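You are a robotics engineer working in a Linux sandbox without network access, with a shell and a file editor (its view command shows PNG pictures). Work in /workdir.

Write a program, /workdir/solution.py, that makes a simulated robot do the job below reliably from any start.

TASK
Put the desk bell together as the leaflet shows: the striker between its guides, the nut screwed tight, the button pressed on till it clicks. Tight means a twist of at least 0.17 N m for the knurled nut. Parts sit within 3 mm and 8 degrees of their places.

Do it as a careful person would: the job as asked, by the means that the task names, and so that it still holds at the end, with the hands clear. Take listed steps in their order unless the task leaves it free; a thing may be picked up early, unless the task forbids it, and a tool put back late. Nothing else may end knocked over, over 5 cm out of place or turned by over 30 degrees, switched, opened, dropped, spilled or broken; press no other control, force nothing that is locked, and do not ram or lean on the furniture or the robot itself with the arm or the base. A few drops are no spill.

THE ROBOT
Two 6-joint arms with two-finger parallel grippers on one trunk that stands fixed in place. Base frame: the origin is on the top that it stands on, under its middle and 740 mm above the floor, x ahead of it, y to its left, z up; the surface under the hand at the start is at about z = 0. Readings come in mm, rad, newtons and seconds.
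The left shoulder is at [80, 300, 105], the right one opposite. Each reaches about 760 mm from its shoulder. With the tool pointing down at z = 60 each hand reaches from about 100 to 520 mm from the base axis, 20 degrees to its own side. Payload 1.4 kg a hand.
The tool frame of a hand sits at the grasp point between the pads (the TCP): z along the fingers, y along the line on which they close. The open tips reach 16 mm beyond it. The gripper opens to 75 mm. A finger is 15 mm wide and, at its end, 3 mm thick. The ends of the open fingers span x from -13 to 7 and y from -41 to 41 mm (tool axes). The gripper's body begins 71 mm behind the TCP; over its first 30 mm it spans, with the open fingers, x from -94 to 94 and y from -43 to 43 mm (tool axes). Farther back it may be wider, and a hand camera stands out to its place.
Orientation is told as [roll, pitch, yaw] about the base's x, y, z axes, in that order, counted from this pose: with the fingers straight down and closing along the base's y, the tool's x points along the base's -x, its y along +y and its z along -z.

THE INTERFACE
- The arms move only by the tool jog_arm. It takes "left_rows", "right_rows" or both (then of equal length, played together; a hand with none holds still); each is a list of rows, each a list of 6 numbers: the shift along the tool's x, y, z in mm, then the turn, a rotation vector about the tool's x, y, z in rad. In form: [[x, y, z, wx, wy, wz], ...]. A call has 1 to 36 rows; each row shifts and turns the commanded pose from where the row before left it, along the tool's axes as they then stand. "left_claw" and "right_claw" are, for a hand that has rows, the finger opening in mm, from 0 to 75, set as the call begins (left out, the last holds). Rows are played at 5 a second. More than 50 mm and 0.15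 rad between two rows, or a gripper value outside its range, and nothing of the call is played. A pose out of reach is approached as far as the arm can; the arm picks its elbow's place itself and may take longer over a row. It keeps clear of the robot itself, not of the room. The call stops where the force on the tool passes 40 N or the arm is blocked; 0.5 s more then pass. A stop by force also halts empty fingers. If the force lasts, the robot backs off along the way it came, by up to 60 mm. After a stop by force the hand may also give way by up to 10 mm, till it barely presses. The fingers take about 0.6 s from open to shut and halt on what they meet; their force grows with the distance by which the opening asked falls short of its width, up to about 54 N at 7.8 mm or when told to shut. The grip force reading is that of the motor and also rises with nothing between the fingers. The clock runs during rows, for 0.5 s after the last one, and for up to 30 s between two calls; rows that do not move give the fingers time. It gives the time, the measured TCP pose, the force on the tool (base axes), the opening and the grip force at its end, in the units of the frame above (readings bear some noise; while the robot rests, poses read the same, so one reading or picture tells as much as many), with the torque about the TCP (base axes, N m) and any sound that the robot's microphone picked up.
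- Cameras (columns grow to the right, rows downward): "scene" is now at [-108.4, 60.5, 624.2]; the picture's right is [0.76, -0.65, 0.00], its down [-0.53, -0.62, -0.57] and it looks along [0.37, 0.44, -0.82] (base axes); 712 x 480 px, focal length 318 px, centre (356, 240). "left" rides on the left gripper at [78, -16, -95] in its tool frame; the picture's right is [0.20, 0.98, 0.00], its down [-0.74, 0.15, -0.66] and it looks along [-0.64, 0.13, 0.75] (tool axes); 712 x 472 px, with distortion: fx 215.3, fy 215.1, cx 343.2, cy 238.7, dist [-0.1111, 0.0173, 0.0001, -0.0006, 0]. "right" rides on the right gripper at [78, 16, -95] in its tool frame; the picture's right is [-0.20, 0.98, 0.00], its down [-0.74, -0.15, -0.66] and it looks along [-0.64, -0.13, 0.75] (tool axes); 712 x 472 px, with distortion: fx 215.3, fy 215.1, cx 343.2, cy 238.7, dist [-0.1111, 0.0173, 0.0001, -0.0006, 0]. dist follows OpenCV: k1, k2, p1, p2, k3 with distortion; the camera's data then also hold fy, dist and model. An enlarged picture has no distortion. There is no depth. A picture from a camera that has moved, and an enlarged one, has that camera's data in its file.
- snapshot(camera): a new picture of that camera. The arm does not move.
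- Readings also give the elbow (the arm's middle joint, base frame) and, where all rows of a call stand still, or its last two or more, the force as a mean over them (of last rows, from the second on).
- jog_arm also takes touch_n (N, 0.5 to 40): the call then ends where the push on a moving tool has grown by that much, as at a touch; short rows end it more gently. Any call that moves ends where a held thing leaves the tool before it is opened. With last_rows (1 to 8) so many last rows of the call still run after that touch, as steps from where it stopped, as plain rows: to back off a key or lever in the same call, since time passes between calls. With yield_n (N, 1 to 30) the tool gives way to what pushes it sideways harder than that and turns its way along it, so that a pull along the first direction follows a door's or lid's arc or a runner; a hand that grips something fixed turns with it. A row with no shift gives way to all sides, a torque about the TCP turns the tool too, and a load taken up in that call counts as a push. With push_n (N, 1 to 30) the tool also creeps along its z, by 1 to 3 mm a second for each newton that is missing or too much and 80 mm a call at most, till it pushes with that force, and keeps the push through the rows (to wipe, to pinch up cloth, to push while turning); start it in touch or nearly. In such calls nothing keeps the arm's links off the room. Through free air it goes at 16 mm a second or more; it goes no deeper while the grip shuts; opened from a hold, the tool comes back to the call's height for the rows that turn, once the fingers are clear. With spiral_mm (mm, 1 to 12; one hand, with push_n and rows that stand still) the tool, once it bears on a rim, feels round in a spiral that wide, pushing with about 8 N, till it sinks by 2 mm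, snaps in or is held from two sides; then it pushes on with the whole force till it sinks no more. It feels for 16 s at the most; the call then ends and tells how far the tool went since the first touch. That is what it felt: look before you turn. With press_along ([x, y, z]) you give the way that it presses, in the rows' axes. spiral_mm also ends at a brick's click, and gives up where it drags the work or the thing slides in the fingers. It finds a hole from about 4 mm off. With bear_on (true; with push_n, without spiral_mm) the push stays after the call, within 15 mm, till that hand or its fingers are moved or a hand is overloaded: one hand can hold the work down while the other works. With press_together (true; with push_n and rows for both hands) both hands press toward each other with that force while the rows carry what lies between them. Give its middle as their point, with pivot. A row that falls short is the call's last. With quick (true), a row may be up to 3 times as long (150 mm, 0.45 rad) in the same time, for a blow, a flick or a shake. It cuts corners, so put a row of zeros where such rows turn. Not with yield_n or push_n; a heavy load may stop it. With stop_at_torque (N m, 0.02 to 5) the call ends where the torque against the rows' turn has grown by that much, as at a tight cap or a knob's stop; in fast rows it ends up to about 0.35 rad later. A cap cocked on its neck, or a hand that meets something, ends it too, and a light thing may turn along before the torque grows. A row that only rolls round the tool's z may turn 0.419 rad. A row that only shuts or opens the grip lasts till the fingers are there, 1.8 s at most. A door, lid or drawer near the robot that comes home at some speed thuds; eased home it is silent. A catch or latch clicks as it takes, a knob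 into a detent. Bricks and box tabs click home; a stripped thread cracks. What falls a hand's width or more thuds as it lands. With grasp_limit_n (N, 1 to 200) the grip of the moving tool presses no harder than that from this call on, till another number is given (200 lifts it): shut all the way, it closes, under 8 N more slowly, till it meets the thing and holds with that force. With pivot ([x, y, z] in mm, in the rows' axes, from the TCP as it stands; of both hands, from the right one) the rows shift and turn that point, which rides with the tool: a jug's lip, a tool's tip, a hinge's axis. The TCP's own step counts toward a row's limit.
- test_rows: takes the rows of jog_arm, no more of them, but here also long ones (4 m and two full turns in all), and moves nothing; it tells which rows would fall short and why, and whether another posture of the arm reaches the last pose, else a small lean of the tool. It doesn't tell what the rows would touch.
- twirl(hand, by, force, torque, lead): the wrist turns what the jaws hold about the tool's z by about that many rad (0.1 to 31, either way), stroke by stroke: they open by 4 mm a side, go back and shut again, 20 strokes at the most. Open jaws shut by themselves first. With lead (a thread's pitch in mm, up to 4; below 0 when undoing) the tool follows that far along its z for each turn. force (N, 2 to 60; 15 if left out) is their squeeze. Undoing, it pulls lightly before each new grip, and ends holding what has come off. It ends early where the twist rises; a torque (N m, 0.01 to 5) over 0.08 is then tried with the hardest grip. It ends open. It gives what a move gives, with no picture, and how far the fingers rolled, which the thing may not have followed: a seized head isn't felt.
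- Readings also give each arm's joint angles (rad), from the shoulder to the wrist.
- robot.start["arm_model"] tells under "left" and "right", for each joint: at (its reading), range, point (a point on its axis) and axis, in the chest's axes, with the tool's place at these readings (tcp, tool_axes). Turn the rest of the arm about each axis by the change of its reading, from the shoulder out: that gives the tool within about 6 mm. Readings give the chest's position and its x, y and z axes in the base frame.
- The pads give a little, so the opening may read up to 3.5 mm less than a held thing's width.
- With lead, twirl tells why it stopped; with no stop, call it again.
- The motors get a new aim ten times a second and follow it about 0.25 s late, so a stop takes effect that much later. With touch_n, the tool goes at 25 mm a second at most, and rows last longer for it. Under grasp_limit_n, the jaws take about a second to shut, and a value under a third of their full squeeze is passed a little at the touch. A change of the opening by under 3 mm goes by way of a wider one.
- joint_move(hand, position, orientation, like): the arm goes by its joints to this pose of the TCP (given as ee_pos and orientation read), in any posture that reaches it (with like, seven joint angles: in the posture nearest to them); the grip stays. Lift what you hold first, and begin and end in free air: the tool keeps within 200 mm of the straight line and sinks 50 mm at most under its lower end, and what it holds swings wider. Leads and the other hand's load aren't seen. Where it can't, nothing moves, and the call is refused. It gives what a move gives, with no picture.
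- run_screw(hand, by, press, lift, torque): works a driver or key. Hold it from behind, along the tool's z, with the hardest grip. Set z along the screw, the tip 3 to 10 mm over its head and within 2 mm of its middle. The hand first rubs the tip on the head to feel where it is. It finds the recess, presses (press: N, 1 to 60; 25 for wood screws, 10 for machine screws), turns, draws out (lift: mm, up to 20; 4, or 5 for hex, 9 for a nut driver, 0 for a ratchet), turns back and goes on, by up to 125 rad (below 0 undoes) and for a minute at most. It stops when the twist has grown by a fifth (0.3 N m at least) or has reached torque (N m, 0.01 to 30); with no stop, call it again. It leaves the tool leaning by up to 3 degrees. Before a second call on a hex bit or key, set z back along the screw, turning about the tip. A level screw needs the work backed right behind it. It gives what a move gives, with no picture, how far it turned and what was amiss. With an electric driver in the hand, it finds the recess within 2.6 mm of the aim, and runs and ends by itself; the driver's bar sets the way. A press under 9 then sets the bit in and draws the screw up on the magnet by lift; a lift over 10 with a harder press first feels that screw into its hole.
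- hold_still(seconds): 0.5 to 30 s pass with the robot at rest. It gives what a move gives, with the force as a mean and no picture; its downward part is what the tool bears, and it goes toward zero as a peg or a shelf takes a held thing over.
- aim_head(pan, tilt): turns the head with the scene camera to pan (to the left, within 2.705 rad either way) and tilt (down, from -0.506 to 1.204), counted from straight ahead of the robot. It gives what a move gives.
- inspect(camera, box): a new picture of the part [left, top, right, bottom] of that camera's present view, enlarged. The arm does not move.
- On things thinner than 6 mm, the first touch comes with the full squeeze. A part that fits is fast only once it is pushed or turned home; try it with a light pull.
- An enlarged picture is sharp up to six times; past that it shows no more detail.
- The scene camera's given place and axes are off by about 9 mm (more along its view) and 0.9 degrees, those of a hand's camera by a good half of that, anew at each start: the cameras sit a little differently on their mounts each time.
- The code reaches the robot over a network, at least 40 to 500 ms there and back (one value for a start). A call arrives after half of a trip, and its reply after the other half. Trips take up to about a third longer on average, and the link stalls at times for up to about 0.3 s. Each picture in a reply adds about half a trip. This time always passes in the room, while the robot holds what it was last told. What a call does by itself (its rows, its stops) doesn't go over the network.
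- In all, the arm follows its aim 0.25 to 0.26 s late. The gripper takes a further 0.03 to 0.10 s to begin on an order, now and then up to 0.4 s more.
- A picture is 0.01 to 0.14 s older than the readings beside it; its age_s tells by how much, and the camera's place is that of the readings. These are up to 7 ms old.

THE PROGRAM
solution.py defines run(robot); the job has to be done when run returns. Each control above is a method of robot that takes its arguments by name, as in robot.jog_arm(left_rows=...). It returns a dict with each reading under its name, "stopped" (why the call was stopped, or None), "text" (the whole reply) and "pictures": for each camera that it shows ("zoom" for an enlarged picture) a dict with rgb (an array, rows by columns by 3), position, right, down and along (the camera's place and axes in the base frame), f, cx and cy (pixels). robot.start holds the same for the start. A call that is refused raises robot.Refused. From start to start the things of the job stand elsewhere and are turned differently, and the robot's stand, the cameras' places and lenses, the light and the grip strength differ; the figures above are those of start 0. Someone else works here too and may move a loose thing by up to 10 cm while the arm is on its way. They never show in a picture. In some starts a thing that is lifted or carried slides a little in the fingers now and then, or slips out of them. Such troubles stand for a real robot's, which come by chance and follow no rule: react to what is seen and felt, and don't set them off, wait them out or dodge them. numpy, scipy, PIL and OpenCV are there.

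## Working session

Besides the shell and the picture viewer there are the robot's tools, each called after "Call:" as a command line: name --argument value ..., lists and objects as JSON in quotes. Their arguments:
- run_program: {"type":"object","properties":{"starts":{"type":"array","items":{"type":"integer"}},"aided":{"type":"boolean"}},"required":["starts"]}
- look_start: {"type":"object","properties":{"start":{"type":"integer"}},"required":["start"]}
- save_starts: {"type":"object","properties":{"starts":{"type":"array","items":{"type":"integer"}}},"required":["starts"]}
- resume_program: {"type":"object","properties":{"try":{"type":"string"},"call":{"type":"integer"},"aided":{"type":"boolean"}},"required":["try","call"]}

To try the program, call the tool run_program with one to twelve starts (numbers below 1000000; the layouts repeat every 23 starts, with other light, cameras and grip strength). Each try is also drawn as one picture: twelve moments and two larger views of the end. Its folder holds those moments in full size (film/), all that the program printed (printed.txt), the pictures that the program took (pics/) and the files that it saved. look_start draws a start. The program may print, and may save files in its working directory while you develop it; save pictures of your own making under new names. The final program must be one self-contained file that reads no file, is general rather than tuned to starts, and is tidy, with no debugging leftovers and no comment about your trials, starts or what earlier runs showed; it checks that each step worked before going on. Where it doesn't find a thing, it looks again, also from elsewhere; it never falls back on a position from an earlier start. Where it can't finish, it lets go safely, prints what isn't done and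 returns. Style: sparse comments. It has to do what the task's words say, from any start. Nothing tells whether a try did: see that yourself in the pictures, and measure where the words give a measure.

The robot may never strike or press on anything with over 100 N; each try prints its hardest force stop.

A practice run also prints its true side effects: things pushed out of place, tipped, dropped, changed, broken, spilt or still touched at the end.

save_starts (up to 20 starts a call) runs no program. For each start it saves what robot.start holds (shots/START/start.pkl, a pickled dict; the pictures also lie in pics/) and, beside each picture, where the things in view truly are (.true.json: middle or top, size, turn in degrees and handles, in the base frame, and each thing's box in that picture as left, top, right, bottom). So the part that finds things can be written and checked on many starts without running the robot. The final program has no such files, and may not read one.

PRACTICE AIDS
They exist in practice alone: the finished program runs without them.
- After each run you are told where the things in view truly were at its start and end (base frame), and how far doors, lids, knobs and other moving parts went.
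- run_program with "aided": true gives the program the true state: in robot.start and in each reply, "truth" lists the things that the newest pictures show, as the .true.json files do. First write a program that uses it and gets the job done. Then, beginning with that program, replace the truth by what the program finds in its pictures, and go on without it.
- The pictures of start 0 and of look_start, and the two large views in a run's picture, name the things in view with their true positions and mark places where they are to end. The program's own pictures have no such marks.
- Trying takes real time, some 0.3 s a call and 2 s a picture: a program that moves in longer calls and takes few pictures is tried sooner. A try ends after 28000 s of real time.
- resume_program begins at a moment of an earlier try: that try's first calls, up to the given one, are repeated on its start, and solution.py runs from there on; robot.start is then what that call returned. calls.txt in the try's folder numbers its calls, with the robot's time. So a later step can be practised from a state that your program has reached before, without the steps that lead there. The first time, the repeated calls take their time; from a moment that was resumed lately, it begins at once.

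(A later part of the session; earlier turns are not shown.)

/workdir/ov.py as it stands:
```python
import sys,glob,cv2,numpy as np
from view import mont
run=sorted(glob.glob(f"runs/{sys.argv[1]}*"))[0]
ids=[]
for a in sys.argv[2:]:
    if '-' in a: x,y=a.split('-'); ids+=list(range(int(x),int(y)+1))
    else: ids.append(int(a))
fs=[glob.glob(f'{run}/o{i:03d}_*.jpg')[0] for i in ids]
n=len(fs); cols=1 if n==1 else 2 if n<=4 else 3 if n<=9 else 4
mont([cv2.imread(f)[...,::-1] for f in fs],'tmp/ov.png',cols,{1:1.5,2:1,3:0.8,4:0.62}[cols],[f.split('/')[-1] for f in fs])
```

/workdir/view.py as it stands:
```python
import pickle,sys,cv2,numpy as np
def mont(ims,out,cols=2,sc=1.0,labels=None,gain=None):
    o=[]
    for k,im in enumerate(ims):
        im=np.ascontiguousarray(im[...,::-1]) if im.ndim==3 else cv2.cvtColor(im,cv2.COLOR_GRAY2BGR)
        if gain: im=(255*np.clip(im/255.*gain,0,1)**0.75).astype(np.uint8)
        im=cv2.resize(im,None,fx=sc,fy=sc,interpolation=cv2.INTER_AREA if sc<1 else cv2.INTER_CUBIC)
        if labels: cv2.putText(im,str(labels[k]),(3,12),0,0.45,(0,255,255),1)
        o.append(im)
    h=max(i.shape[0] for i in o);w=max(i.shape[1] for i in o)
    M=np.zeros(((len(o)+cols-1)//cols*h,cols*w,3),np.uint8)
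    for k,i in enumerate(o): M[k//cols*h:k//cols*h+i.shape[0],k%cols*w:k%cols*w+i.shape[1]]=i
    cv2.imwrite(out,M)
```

View /workdir/runs/070_start432/film.png

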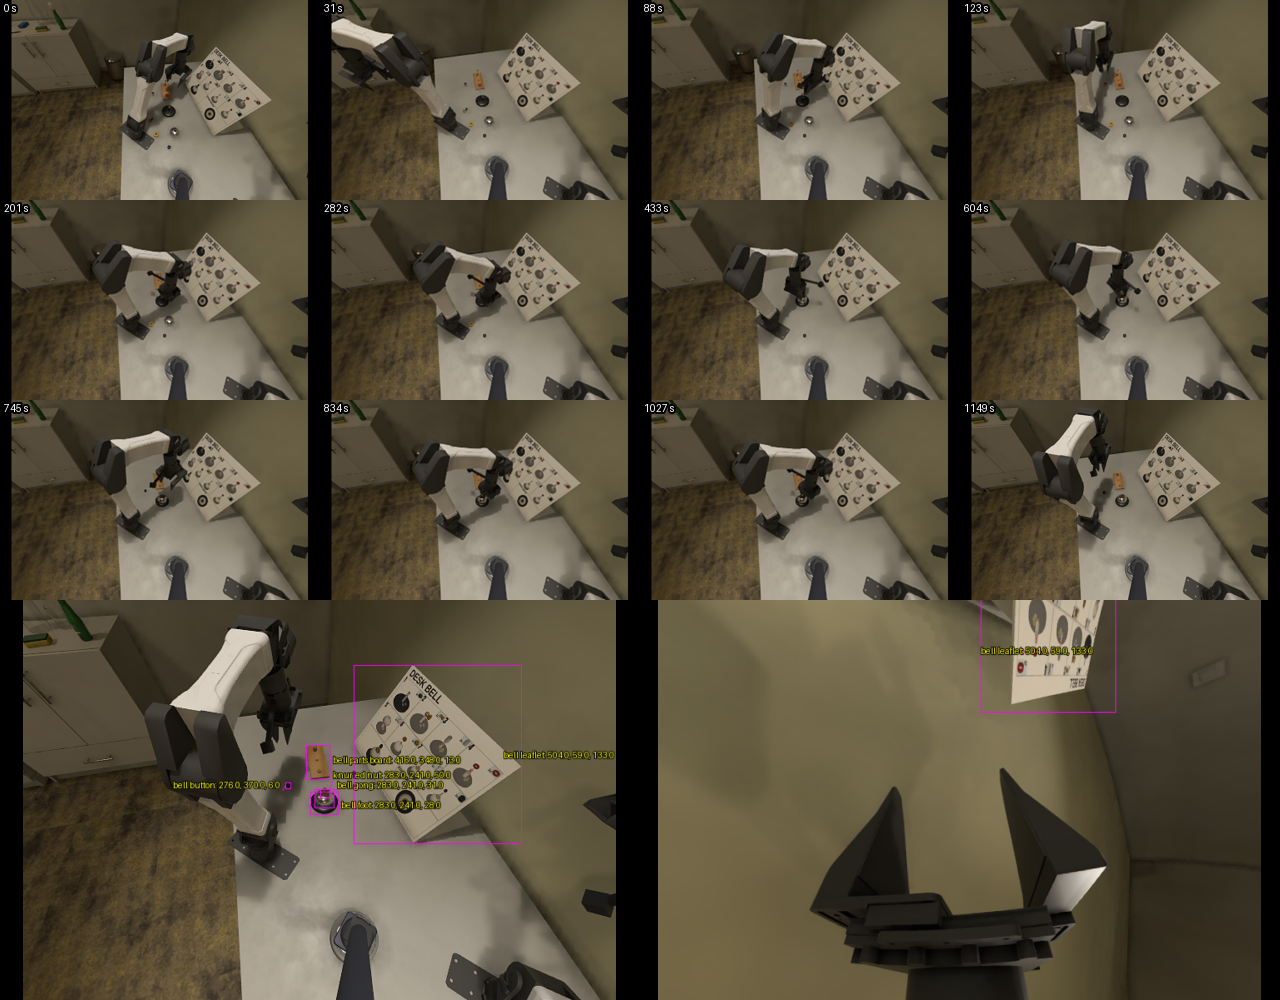

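```bash
cd /workdir && cat src/h_job.py
```

```text
CIRCUIT = ((125, 0, 0.2), (95, 0.9, 0), (90, 1.7, 0), (100, 1.3, 0.4), (90, 0, -0.15), (95, -1.0, 0.35), (88, -1.6, 0))
GLANCES = [(95, yaw, lean) for lean in (0.1, -0.2, 0.4, -0.5) for yaw in (0, 1.3, -1.3)]


class Job(Scout):
    """The steps of the leaflet, each one checked and begun anew where it didn't work."""

    why, tight = None, False

    def attempt(self, step, *args):
        try:
            step(*args)
            return True
        except (Again, self.robot.Refused) as why:
            self.why = why
            self.note('AGAIN', None, None, why)
        with contextlib.suppress(Again, self.robot.Refused):
            self.back_off()
        return False

    def persist(self, step, *args):
        if not any(self.attempt(step, *args) for _ in range(14)):
            raise Failed(self.why)

    def back_off(self):
        arm = self.arm
        if self.held and self.empty():
            self.note('lost', None, None, self.held.name, arm.width, arm.tool[:3, 3])
            self.lose()
        if arm.adrift:
            arm.rest()
        low = apply(arm.tool, [TIP, *self.load()])[:, 2].min()
        links = self.room.raised(arm.tool, min(85 - low, 45))
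        if low < 80 and links is not None:
            arm.follow(arm.swing(arm.links, links, 60))

    def empty(self):
        return self.arm.width < max(self.grip.width - 4, 1)

    def near(self, thing, p):
        return thing in self.places and np.linalg.norm(self.places[thing][:2, 3] - p[:2]) < 10

    def lose(self):
        """Enters where a part that has left the fingers may have come down."""
        part, p = self.held.whole, apply(self.arm.tool @ self.hold, UP * self.held.entry)
        self.grip, self.traces[part] = None, p
        self.strays.add(part)
        if self.near(FOOT, p):
            self.built[part] = part.seat + 5 * (part is NUT)
        elif self.near(PEGS.get(part), p):
            self.places[part] = shifted(self.places[PEGS[part]], UP * part.rest)

    def move(self, T, speed=50, free=True, within=5):
        if not self.arm.line(T, speed, free=free) and np.linalg.norm((self.arm.tool - T)[:3, 3]) > within:
            raise Again('the arm was stopped')

    def confirm(self, part, doubt, view=None):
        """Sights a part; the step is begun anew where it has been moved."""
        was = self.places[part]
        if not (self.sight(part, doubt, view) or self.sight(part, doubt + 15)):
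            self.traces[part.whole] = self.places.pop(part)[:3, 3]
            raise Again(f'the {part.name} is not where it was')
        if np.linalg.norm((self.places[part] - was)[:2, 3]) > doubt + 8:
            raise Again(f'the {part.name} has moved')

    def visit(self, part, vantages):
        """Looks at a part from the first of these vantages that the arm can take."""
        self.locate(part.whole)
        self.spread(min(75, 2 * part.radius + 16))
        poses = (self.vantage(self.places[part][:3, 3], part, *vantage) for vantage in vantages)
        T = next((T for T in poses if T is not None), None)
        if T is None:
            raise Again(f'the hand can not get over the {part.name}')
        self.travel(T)
        if not self.gauged:
            self.gauge_fingers()
        self.confirm(part, 35 if part in self.unsure else 10)

    def identify(self, form):
        """Tells how a fallen part lies, from close looks from several sides."""
        part, p, matches = form.whole, apply(self.places.pop(form), form.middle) * [1, 1, 0], []
        self.unsure.remove(form)
        self.spread(5)
        for T in itertools.islice((T for glance in GLANCES for T in [self.vantage(p, part, *glance)] if T is not None), 3):
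            self.travel(T)
            C = self.arm.camera
            view = self.arm.picture(apply(inv(C), p + corners(form, 25)))
            for way in (way for way in self.missing() if way.whole is part):
                matches += sorted(self.spot(way, view, C, [p], 22, 0.4), key=lambda c: -c[0])[:1]
        self.note('identify', None, None, [(NAME[id(way)], round(share, 2)) for share, way, _ in matches])
        if not matches:
            self.blanks.append(p)
            raise Again(f'the {part.name} is not to be made out')
        _, form, W = max(matches, key=lambda c: c[0] + sum(share - 0.4 for share, way, V in matches
                                                           if way is c[1] and abs(V - c[2])[:2, 3].max() < 15))
        backwards = form in FALLS[NUT] and W[:3, 0] @ self.axis < 0
        self.places[form] = W @ upright(yaw=PI * backwards)
        self.confirm(form, 12)
        return form

    def calibrate(self):
        """Learns the arm's errors from the foot, seen from several sides."""
        seen = sum(self.attempt(self.visit, FOOT, [vantage]) for vantage in CIRCUIT)
        for vantage in CIRCUIT:
            seen += seen < 5 and self.attempt(self.visit, FOOT, [vantage])
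        self.note('body', None, None, seen, self.body.x[:27] * 1000)
        if seen < 3:
            raise Failed('the hand could not be measured against the foot')

    def meeting(self, part):
        """The height on the bell at which a part first meets it."""
        return PLUNGER.seat + PLUNGER.height if part is BUTTON else POST_TOP

    def bell_stance(self, grip):
        part = grip.part
        rise = self.meeting(part) + 12 - part.entry - part.seat
        return grip.fits and self.room.stance(self.on_bell(part.seat), grip.level, rise, part.round, 1.4, [FOOT, part])

    def table_stance(self, W, grip):
        under = [thing for thing in (FOOT, *PEGS.values()) if self.near(thing, W[:3, 3])]
        return self.room.stance(W, grip, 28, grip.part.round, skip=[grip.part] + under)

    def righting(self, grip):
        """A stance for letting go of a fallen part so that it tips upright, or from its head onto its side."""
        part, options = grip.part, []
        for tilt in TILTS:
            H, release = in_hand(tilt, 0), copy.copy(grip)
            up = (inv(H) @ grip.pose @ part.pose)[2, 2]
            gain = lean_of(part.pose) - np.arccos(abs(up) if part.whole in (SPACER, WASHER) else up)
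            if gain > 1.05:
                release.pose = in_hand(tilt, -grip.height(inv(H)))
                stances = (self.room.stance(upright(spot), release, 28, True, skip=[part]) for spot in self.free_spots(part)[:30:6])
                options += [(cost + 8 * (PI / 2 - gain), T) for cost, T in itertools.islice(filter(None, stances), 1)]
        return min(options, key=lambda c: c[0], default=None)

    def onward(self, grip):
        """The stance that follows on a pick."""
        return self.righting(grip) if grip.part.toppled else self.bell_stance(grip.restated())

    def choose(self, options, then):
        """The best grip and tool pose on a standing part among those that also have the stance that `then` gives."""
        best = None
        for grip in options:
            if best and grip.cost > best[0]:
                break
            W = self.places[grip.part]
            put = self.room.stances(W, grip, 28, grip.part.round) and then(grip)
            take = put and self.table_stance(W, grip)
            if take and (not best or grip.cost + take[0] + put[0] < best[0]):
                best = grip.cost + take[0] + put[0], grip, take[1]
        return best and best[1:]

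    def free_spots(self, part):
        """Clear places within the patch of table that things have stood on, those best for the arm first."""
        stood = {**{other.whole: W[:3, 3] for other, W in self.places.items()}, **self.taken}
        patch = cv2.convexHull(np.float32([np.zeros(2), self.chain.base] + [p[:2] for p in stood.values()]))
        spots = np.array([np.r_[self.chain.base + r * np.array([np.cos(a), np.sin(a)]), 0]
                          for r in range(150, 430, 20) for a in np.arange(-1.5, 1.3, 0.08)])
        gaps = [self.room.to_leaflet(spots) - 40, np.linalg.norm(spots, axis=1) - 130]
        gaps += [np.linalg.norm((spots - W[:3, 3])[:, :2], axis=1) - other.reach for other, W in self.places.items() if other is not part]
        if WASHER in stood and PLUNGER in stood:
            gaps.append(to_segment(spots, stood[WASHER], stood[PLUNGER]) - 40)
        found = [(abs(self.chain.polar(p)[0] - 270) + 3 * max(80 - gap, 0), p) for p, gap in zip(spots, np.min(gaps, 0))
                 if gap > 25 + part.reach and cv2.pointPolygonTest(patch, (p[0], p[1]), False) > 0]
        return [p for _, p in sorted(found, key=lambda c: c[0])]

    def halts(self, part):
        """Poses on the table from which a part could be taken to the bell."""
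        wanted = list(itertools.islice(filter(self.onward, grips(part)), 4))
        for spot in self.free_spots(part)[:30:5] if part is not PLUNGER else ():
            options = []
            for yaw in [0] if part.round else np.arange(18) * PI / 9:
                S = upright(spot, yaw)
                options += [(g.cost + stance[0], yaw) for g in wanted for stance in [self.table_stance(S, g)] if stance]
            for yaw in dict.fromkeys(yaw for _, yaw in sorted(options)):
                yield upright(spot, yaw)

    def ferry(self, part):
        """Moves a part that no grip can take straight to the bell."""
        options = [g for g in grips(part) if self.room.stances(self.places[part], g, 28, part.round)]
        for S in self.halts(part) if options else ():
            plan = self.choose(options, lambda g: self.table_stance(S, g.level))
            if plan:
                self.pick(part, *plan)
                self.set_down(S)
                return True

    def set_down(self, S):
        stance = self.table_stance(S, self.grip)
        if not stance:
            raise Again(f'the {self.held.name} can not be set down there')
        self.lower(stance[1], S[2, 3])

    def lower(self, T, level=0.0):
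        """Takes the tool to T, lowers the held part to that level, lets go and draws back."""
        arm, part, S, floor = self.arm, self.held, T @ self.hold, upright(UP * level)
        self.travel(backed(T, floor, 25))
        self.check_hold()
        self.move(backed(S @ inv(self.hold), floor, 4), 30)
        arm.sink(self.hold[:3, 3], self.grip.height(arm.tool, level) + 1.5)
        W = arm.tool @ self.hold
        self.let_go()
        self.traces[part.whole], self.axis = W[:3, 3], (W @ part.pose)[:3, 2]
        if lean_of(W) < 0.5:
            self.places[part] = upright([*W[:2, 3], level], yaw_of(W))
        self.move(backed(arm.tool, floor, part.height + 12))

    def reach_round(self, grip):
        """Lowers the open fingers round a standing part until they are lined up with it."""
        arm, part, point = self.arm, grip.part, apply(grip.pose, grip.point)
        for rise in (min(part.height - grip.point[2] + 10, 22), -0.3):
            self.move(backed(self.places[part] @ inv(grip.pose), self.places[part], rise), within=14)
            self.confirm(part, 3)
        for may_sink in (True, True, True, False):
            miss = apply(self.places[part], grip.point) - apply(arm.tool, point)
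            across = arm.tool[:3, 1] @ (miss * [1, 1, 0])
            self.note('miss', None, None, miss, across)
            if may_sink and not -(0.8 if grip.thin else 1.5) < miss[2] < 3.5:
                arm.sink(point, -miss[2] + 0.5 * np.sign(-miss[2]))
            elif abs(across) > 1.2 or np.linalg.norm(miss[:2]) > 2.5:
                arm.centre(point, apply(arm.tool, point) + miss * [1, 1, 0], 0.8)
            else:
                break
            self.confirm(part, 3)

    def pick(self, part, grip, T):
        arm = self.arm
        self.note('grip', None, None, NAME[id(part)], grip.tilt, grip.width, grip.level is not grip, self.chain.rough(T))
        W = self.places[part] = T @ grip.pose
        self.room.tried.append(T)
        self.spread(grip.opening)
        self.travel(backed(T, W, 28))
        self.confirm(part, 6)
        self.reach_round(grip)
        self.note('before', None, None, (inv(grip.pose) @ inv(arm.tool) @ self.places[part])[:3, 3])
        arm.grip(0, 6, grasp_limit_n=part.squeeze)
        self.note('shut', None, None, arm.width, arm.reply['left_gripper_force'])
        if abs(arm.width + 1 - grip.width) > 3:
            arm.grip(grip.opening)
            self.unsure.update({part} & set(FALLS.get(part.whole, ())))
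            raise Again(f'the fingers missed the {part.name}')
        self.room.tried.clear()
        self.taken.setdefault(part.whole, self.places[part][:3, 3])
        if part in PEGS:
            self.places.setdefault(PEGS[part], upright(self.taken[part] * [1, 1, 0]))
        grip.pose, grip.level = inv(arm.tool) @ self.places.pop(part), grip
        self.grip, self.looks, self.clear, self.body.thing = grip, 0, 0.0, None
        if part is PLUNGER:
            grip.pose, self.looks = self.between_pads(grip.pose), 3
        else:
            self.look_in_hand()
        self.move(backed(arm.tool, W, 26), 40)
        self.check_hold()

    def check_hold(self, view=None):
        if self.empty() or not self.look_in_hand(view):
            raise Again(f'the {self.held.name} is not held as it was')

    def let_go(self):
        self.arm.grip(self.grip.width + 10, 2)
        self.grip = None

    def look_at_work(self, doubt=2):
        """Gives the held part's pose in the bell's frame."""
        view = self.frame(FOOT, doubt)
        self.check_hold(view)
        self.confirm(FOOT, doubt, view)
        return inv(self.places[FOOT]) @ self.arm.tool @ self.hold

    def over(self, height, turn):
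        return self.on_bell(height, turn) @ inv(self.hold)

    def thread(self, part, turn):
        """Lines the held part up with the post and lowers it until it has entered."""
        arm, meet = self.arm, self.meeting(part) - part.entry
        for _ in range(4):
            self.move(self.over(meet + 5, turn), 25)
            for _ in range(5):
                self.look_at_work()
                point, target = apply(self.hold, UP * part.entry), apply(self.places[FOOT], UP * self.meeting(part))
                miss = arm.aside(point, target)
                self.note('aside', None, None, miss, 'gap', (apply(arm.tool, point) - target)[2], 'lean', np.degrees((arm.tool @ self.hold)[:2, 2]))
                if np.linalg.norm(miss) < 0.55 or lean_of(arm.tool @ self.hold) > 0.1:
                    break
                gap = (apply(arm.tool, point) - target)[2]
                if gap < 1.5:
                    arm.sink(point, gap - 4)
                arm.centre(point, target, 0.35, self.over(meet, turn)[:3, :3] if part is STRIKER else None)
                self.note('centred', None, None, arm.aside(point, target))
            if np.linalg.norm(miss) >= 0.55:
                continue
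            arm.sink(point, (apply(arm.tool, point) - target)[2] + (9 if part is PLUNGER else 6))
            self.body.touched(0.3)
            P = self.look_at_work()
            self.note('entered', None, None, apply(P, UP * part.entry) - UP * self.meeting(part), arm.reply['left_wrist_force'])
            if apply(P, UP * part.entry)[2] < self.meeting(part) - (4.5 if part is PLUNGER else 2.2) or part is BUTTON:
                return
            if part is PLUNGER:
                eye = apply(inv(self.places[FOOT]), arm.camera[:3, 3])
                deeper = np.clip((eye[2] - POST_TOP + 0.3) / (eye[2] - P[2, 3]), 0.96, 1.04)
                self.grip.pose = self.body.mount @ at_depths(inv(self.body.mount) @ self.hold, np.zeros(3), [deeper])[0]
        raise Again(f'the {part.name} did not go on')

    def put_on(self, part):
        arm = self.arm
        stance = self.onward(self.grip)
        if not stance:
            S = next((S for S in self.halts(self.held) if self.table_stance(S, self.grip)), None)
            if S is not None:
                self.set_down(S)
            raise Again(f'the {part.name} has to be gripped anew')
        if self.held.toppled:
            self.lower(stance[1])
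            raise Again(f'the {part.name} had to be stood up')
        self.grip = self.grip.restated()
        turn = yaw_of(inv(self.places[FOOT]) @ stance[1] @ self.hold)
        self.travel(self.over(max(self.meeting(part) - part.entry, POST_TOP) + 11, turn))
        self.look_at_work(8)
        arm.clicked = False
        self.thread(part, turn)
        if part is BUTTON:
            self.press((6, 11, 16))
        elif part is not NUT:
            if part is STRIKER:
                self.move(self.over(part.seat + 10, turn), 30, False)
                self.look_at_work()
            tips = apply(inv(self.hold), self.grip.pads())[:, 2].min()
            self.move(self.over(max(part.seat - 0.5, POST_TOP + 2 - tips if part is PLUNGER else 0), turn), 30, False)
        self.body.touched(0.5)
        if not (part is BUTTON and arm.clicked):
            entry = apply(self.look_at_work(), UP * part.entry)
            self.note('seated', None, None, entry, part.seat + part.entry, arm.reply['left_wrist_force'])
            if entry[2] > min(part.seat + part.entry + 11, self.meeting(part) - 2) or np.linalg.norm(entry[:2]) > 5:
                raise Again(f'the {part.name} did not go down')
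        self.let_go()
        self.built[part] = part.seat + 5 * (part is NUT)
        self.move(shifted(arm.tool, UP * max(10, self.meeting(part) + 8 - apply(arm.tool, TIP)[2])))

    def seat_of(self, part):
        """Height and turn of a part on the bell, or None."""
        view = self.frame(FOOT, 3)
        self.confirm(FOOT, 3, view)
        return self.look_on_bell(part, view, self.built[part] + np.arange(-6 if part is NUT else -2, 7, 2))

    def check_seat(self, part):
        """Makes sure that a part is home; one that isn't is entered as waiting again."""
        seen = FOOT in self.places and self.seat_of(part)
        for vantage in CIRCUIT:
            if seen and self.home(part, *seen):
                return
            if self.attempt(self.visit, FOOT, [vantage]):
                before, seen = seen, self.seat_of(part)
                if before and seen and not self.home(part, *seen):
                    break
        del self.built[part]
        if seen:
            missed_thread = part is NUT and seen[0] < NUT.seat + 2
            self.places[UPTURNED_NUT if missed_thread else part] = self.on_bell(*seen)
        raise Again(f'the {part.name} does not sit right')

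    def home(self, part, height, turn):
        return abs(height - self.built[part]) < {NUT: 3, BUTTON: 5}.get(part, 2.5) and (part is not STRIKER or abs(turn) < 0.14)

    def press(self, forces):
        """Presses down on the bell's axis, harder and harder, until it clicks."""
        arm = self.arm
        point, start = apply(self.places[FOOT], UP * BUTTON.seat), arm.links
        for force in forces:
            if not arm.clicked:
                arm.play(arm.bearing([start] * 3, point, [force - 2.5, force]))
                self.note('press', None, None, force, arm.reply['left_wrist_force'], apply(inv(self.places[FOOT]) @ arm.tool, TIP), arm.clicked)
        arm.relax()

    def press_home(self):
        """Presses the button with the shut fingertips."""
        arm, top = self.arm, BUTTON.seat + BUTTON.height
        self.locate(FOOT)
        plans = ((in_hand(grip.tilt, 0), self.bell_stance(grip)) for grip in grips(BUTTON))
        tips, stance = next((plan for plan in plans if plan[1]), (None, None))
        if not stance:
            raise Failed('the button is out of reach')
        turn = yaw_of(inv(self.places[FOOT]) @ stance[1] @ tips)
        self.spread(3)
        self.travel(self.on_bell(top + 22, turn) @ inv(tips))
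        self.confirm(FOOT, 8)
        self.move(self.on_bell(top + 9, turn) @ inv(tips), 30)
        self.confirm(FOOT, 3)
        arm.centre(tips[:3, 3], apply(self.places[FOOT], UP * top), 0.8)
        arm.sink(tips[:3, 3], (arm.tool @ tips)[2, 3] - top - 1)
        self.press((6, 11, 16, 20, 24))
        self.body.touched(0.5)
        self.move(shifted(arm.tool, UP * 15))
        if not arm.clicked:
            raise Again('the button did not click')

    def sweep(self):
        """The grip on the nut that gives the hand its longest stroke, with that stroke's middle and length."""
        arm, axis, best = self.arm, apply(self.places[FOOT], UP * NUT.seat), (-np.inf, None)
        turns = self.chain.polar(axis)[1] + PI - yaw_of(self.places[FOOT]) + np.arange(15, -16, -1) * 0.2
        for grip in sorted((Grip(NUT, tilt) for tilt in TILTS), key=lambda grip: grip.cost):
            path = {turn: self.chain.rough(self.on_bell(NUT.seat + 1, turn) @ inv(grip.pose)) for turn in turns}
            free = [t for t, q in path.items() if arm.slack(q) > 0.03 and q[2] > 0.7 and self.room.gap(q, 38, [FOOT]) > 0]
            if len(free) > 2 and len(free) - 6 * grip.cost > best[0]:
                aims = arm.bearing([path[t] for t in free[:1] + free], axis, 24)
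                free = [t for t, aim in zip(free, aims) if self.room.clearance(aim + self.body.x[:6], 38) > 5]
                for run in (list(run) for ok, run in itertools.groupby(turns, lambda t: t in free) if ok):
                    if len(run) > 2 and len(run) - 6 * grip.cost > best[0]:
                        best = len(run) - 6 * grip.cost, (grip, (run[0] + run[-1]) / 2, run[0] - run[-1])
        if not best[1]:
            raise Failed('the nut is out of reach')
        return best[1]

    def arc(self, T, angles):
        return [self.chain.solve(self.on_bell(0, a) @ inv(self.places[FOOT]) @ T) for a in angles]

    def round_nut(self, grip, level, middle, turn):
        """Takes the open fingers round the nut to that turn from the middle of their sweep."""
        now = wrap(yaw_of(inv(self.places[FOOT]) @ self.arm.tool @ grip.pose) - middle)
        ease = 0.5 - 0.5 * np.cos(np.linspace(0, PI, int(abs(turn - now) / 0.09) + 4))
        self.arm.follow(self.arc(self.on_bell(level, middle + now) @ inv(grip.pose), (turn - now) * ease[1:]))

    def stroke(self, grip, level, angle):
        """Grips the nut and turns it, bearing on it so that the foot stays put. True once the twist is high."""
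        arm, grasp, axis = self.arm, grip.pose[:3, 3], apply(self.places[FOOT], UP * level)
        miss = axis - apply(arm.tool, grasp)  #dev
        for _ in range(3):
            arm.centre(grasp, axis, 0.6)
            high = (apply(arm.tool, grasp) - axis)[2]
            if abs(high) < 1.5:
                break
            arm.sink(grasp, high)
        self.note('regrip', None, None, miss, axis - apply(arm.tool, grasp))
        if abs(arm.grip(0, 5, grasp_limit_n=200) + 1 - grip.width) > 3:
            arm.grip(38)
            raise Again('the fingers missed the nut')
        path = self.arc(arm.tool, np.r_[0, 0, np.arange(0, -angle - 0.01, -0.1)])
        aims = arm.bearing(path, axis, np.r_[10, np.full(len(path) - 2, 18)])
        twists, rows, done, tight = [0], 2, True, False
        while aims and done and not tight:
            done, aims = arm.play(aims[:rows]), aims[rows:]
            twists.append(arm.reply['left_ft_torque'][2])
            tight = twists[-1] > 0.42 or min(twists[-3:]) > 0.32
            rows = 1 if twists[-1] > 0.19 else 3 if self.built[NUT] < NUT.seat + 1.5 else 9
        self.note('twists', None, None, twists, arm.reply['left_wrist_force'], arm.width)
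        arm.relax()
        arm.grip(38, 2)
        self.body.touched(0.7)
        return tight

    def screw(self):
        arm, level = self.arm, NUT.seat + 1
        self.locate(FOOT)
        self.spread(38)
        grip, middle, angle = self.sweep()
        self.note('sweep', None, None, grip.tilt, angle)
        self.travel(self.on_bell(level + 22, middle) @ inv(grip.pose))
        self.confirm(FOOT, 8)
        self.move(self.on_bell(level + 1, middle) @ inv(grip.pose), 30)
        for _ in range(int(50 / angle) + 1):
            self.confirm(FOOT, 4)
            self.round_nut(grip, level, middle, angle / 2)
            seen = self.seat_of(NUT)
            self.built[NUT] = seen[0] if seen else self.built[NUT]
            if self.stroke(grip, level, angle):
                break
            self.built[NUT] = max(NUT.seat - 0.5, self.built[NUT] - 0.2 * angle)
        else:
            raise Failed('the nut does not get tight')
        self.built[NUT] = NUT.seat - 0.5
        if grip.tilt:
            self.round_nut(grip, level, middle, 0)
        self.move(shifted(arm.tool, UP * 20))
        seen = self.seat_of(NUT)
        if not seen or seen[0] > NUT.seat + 0.3:
            raise Again('the nut is not down')
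        self.tight = True

    def take(self, part):
        part = self.locate(part)
        if part in self.unsure and part.whole in self.strays and part.whole in FALLS:
            part = self.identify(part)
        elif part in self.unsure:
            self.visit(part, GLANCES)
        self.spread(min(75, 2 * part.radius + 16))
        plan = self.choose(grips(part), self.onward)
        if plan:
            return self.pick(part, *plan)
        if not self.ferry(part):
            self.traces[part.whole] = self.places.pop(part)[:3, 3]
            raise Again(f'the {part.name} is out of reach')
        raise Again(f'the {part.name} has to be gripped anew')

    def fit(self, part):
        if FOOT not in self.places or FOOT in self.unsure:
            self.visit(FOOT, GLANCES)
        if part not in self.built:
            if not self.held:
                self.take(part)
            self.put_on(part)
        self.check_seat(part)
        self.done.append(part)

    def work(self):
        if not self.gauged:
            self.persist(self.search_with_head)
            self.calibrate()
            self.attempt(self.search_with_hand, ORDER)
        for part in ORDER[len(self.done):]:
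            self.mark('before' + part.name)
            self.persist(self.fit, part)
            if part is NUT:
                self.persist(self.screw)
        if not self.arm.clicked:
            self.persist(self.press_home)

    def undone(self):
        steps = [f'put on the {part.name}' for part in ORDER if part not in self.done]
        return steps + ['tighten the nut'] * (not self.tight) + ['click the button home'] * (not (BUTTON in self.done and self.arm.clicked))

    def leave(self):
        """Sets down what the hand still holds and takes the hand clear."""
        part = self.held
        for spot in [self.taken[part.whole]] * (part.rest > 0) + self.free_spots(part)[:40:8] if part else ():
            if self.held:
                self.attempt(self.set_down, upright(spot, yaw_of(self.arm.tool @ self.hold)))
        if not self.held:
            self.attempt(self.travel, self.station(self.chain.polar(self.arm.tool[:3, 3])[1], 230))
```

```bash
cd /workdir && ./py ov.py runs/070_start432 146 148 151 162 166 168 171 174 177 204 206 209
```

```text
Traceback (most recent call last):
  File "/workdir/ov.py", line 3, in <module>
    run=sorted(glob.glob(f"runs/{sys.argv[1]}*"))[0]
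        ~~~~~~~~~~~~~~~~~~~~~~~~~~~~~~~~~~~~~~~~~^^^
IndexError: list index out of range
```

View /workdir/tmp/ov.png

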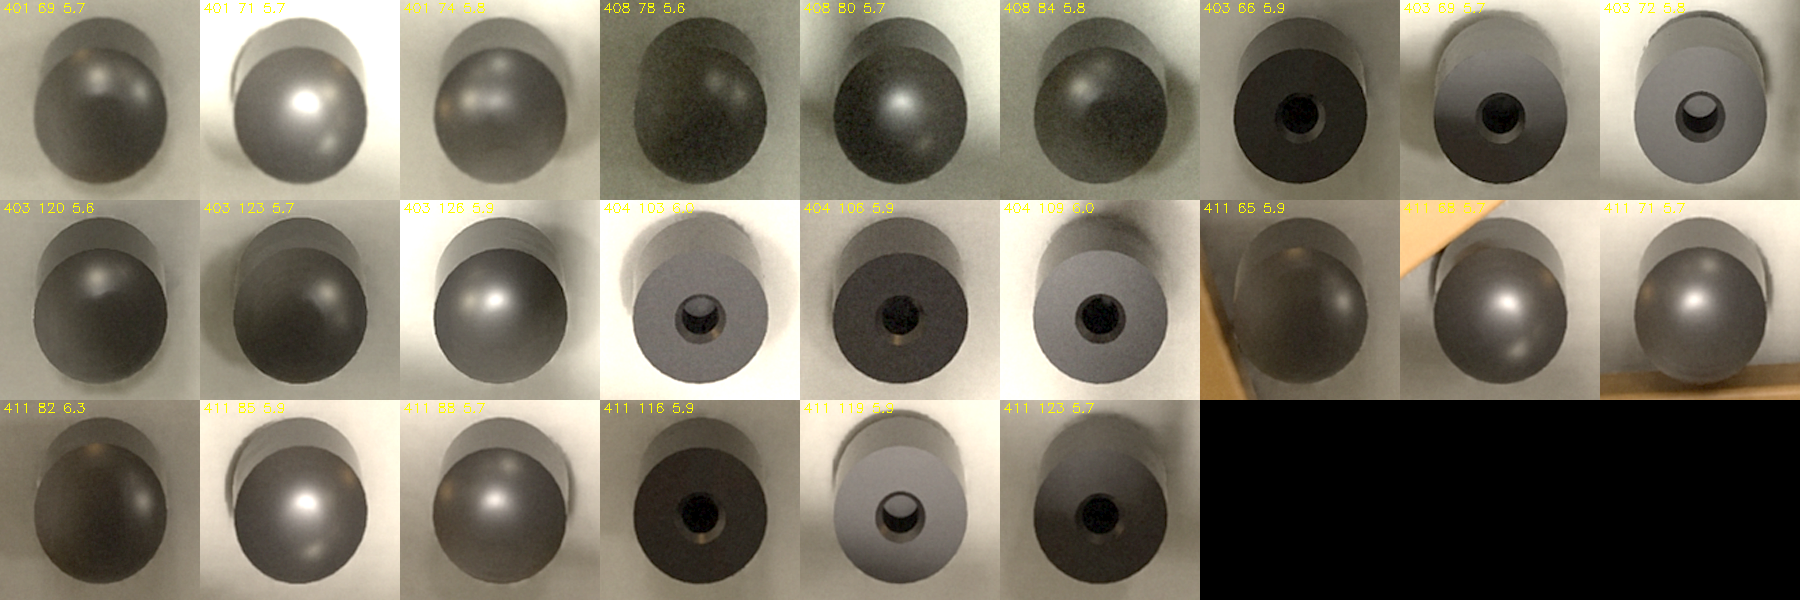

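```bash
cd /workdir && cat ov.py; ./py ov.py 070_start432 146 148 151 162 166 168 171 174 177 204 206 209
```

```text
import sys,glob,cv2,numpy as np
from view import mont
run=sorted(glob.glob(f"runs/{sys.argv[1]}*"))[0]
ids=[]
for a in sys.argv[2:]:
    if '-' in a: x,y=a.split('-'); ids+=list(range(int(x),int(y)+1))
    else: ids.append(int(a))
fs=[glob.glob(f'{run}/o{i:03d}_*.jpg')[0] for i in ids]
n=len(fs); cols=1 if n==1 else 2 if n<=4 else 3 if n<=9 else 4
mont([cv2.imread(f)[...,::-1] for f in fs],'tmp/ov.png',cols,{1:1.5,2:1,3:0.8,4:0.62}[cols],[f.split('/')[-1] for f in fs])
```

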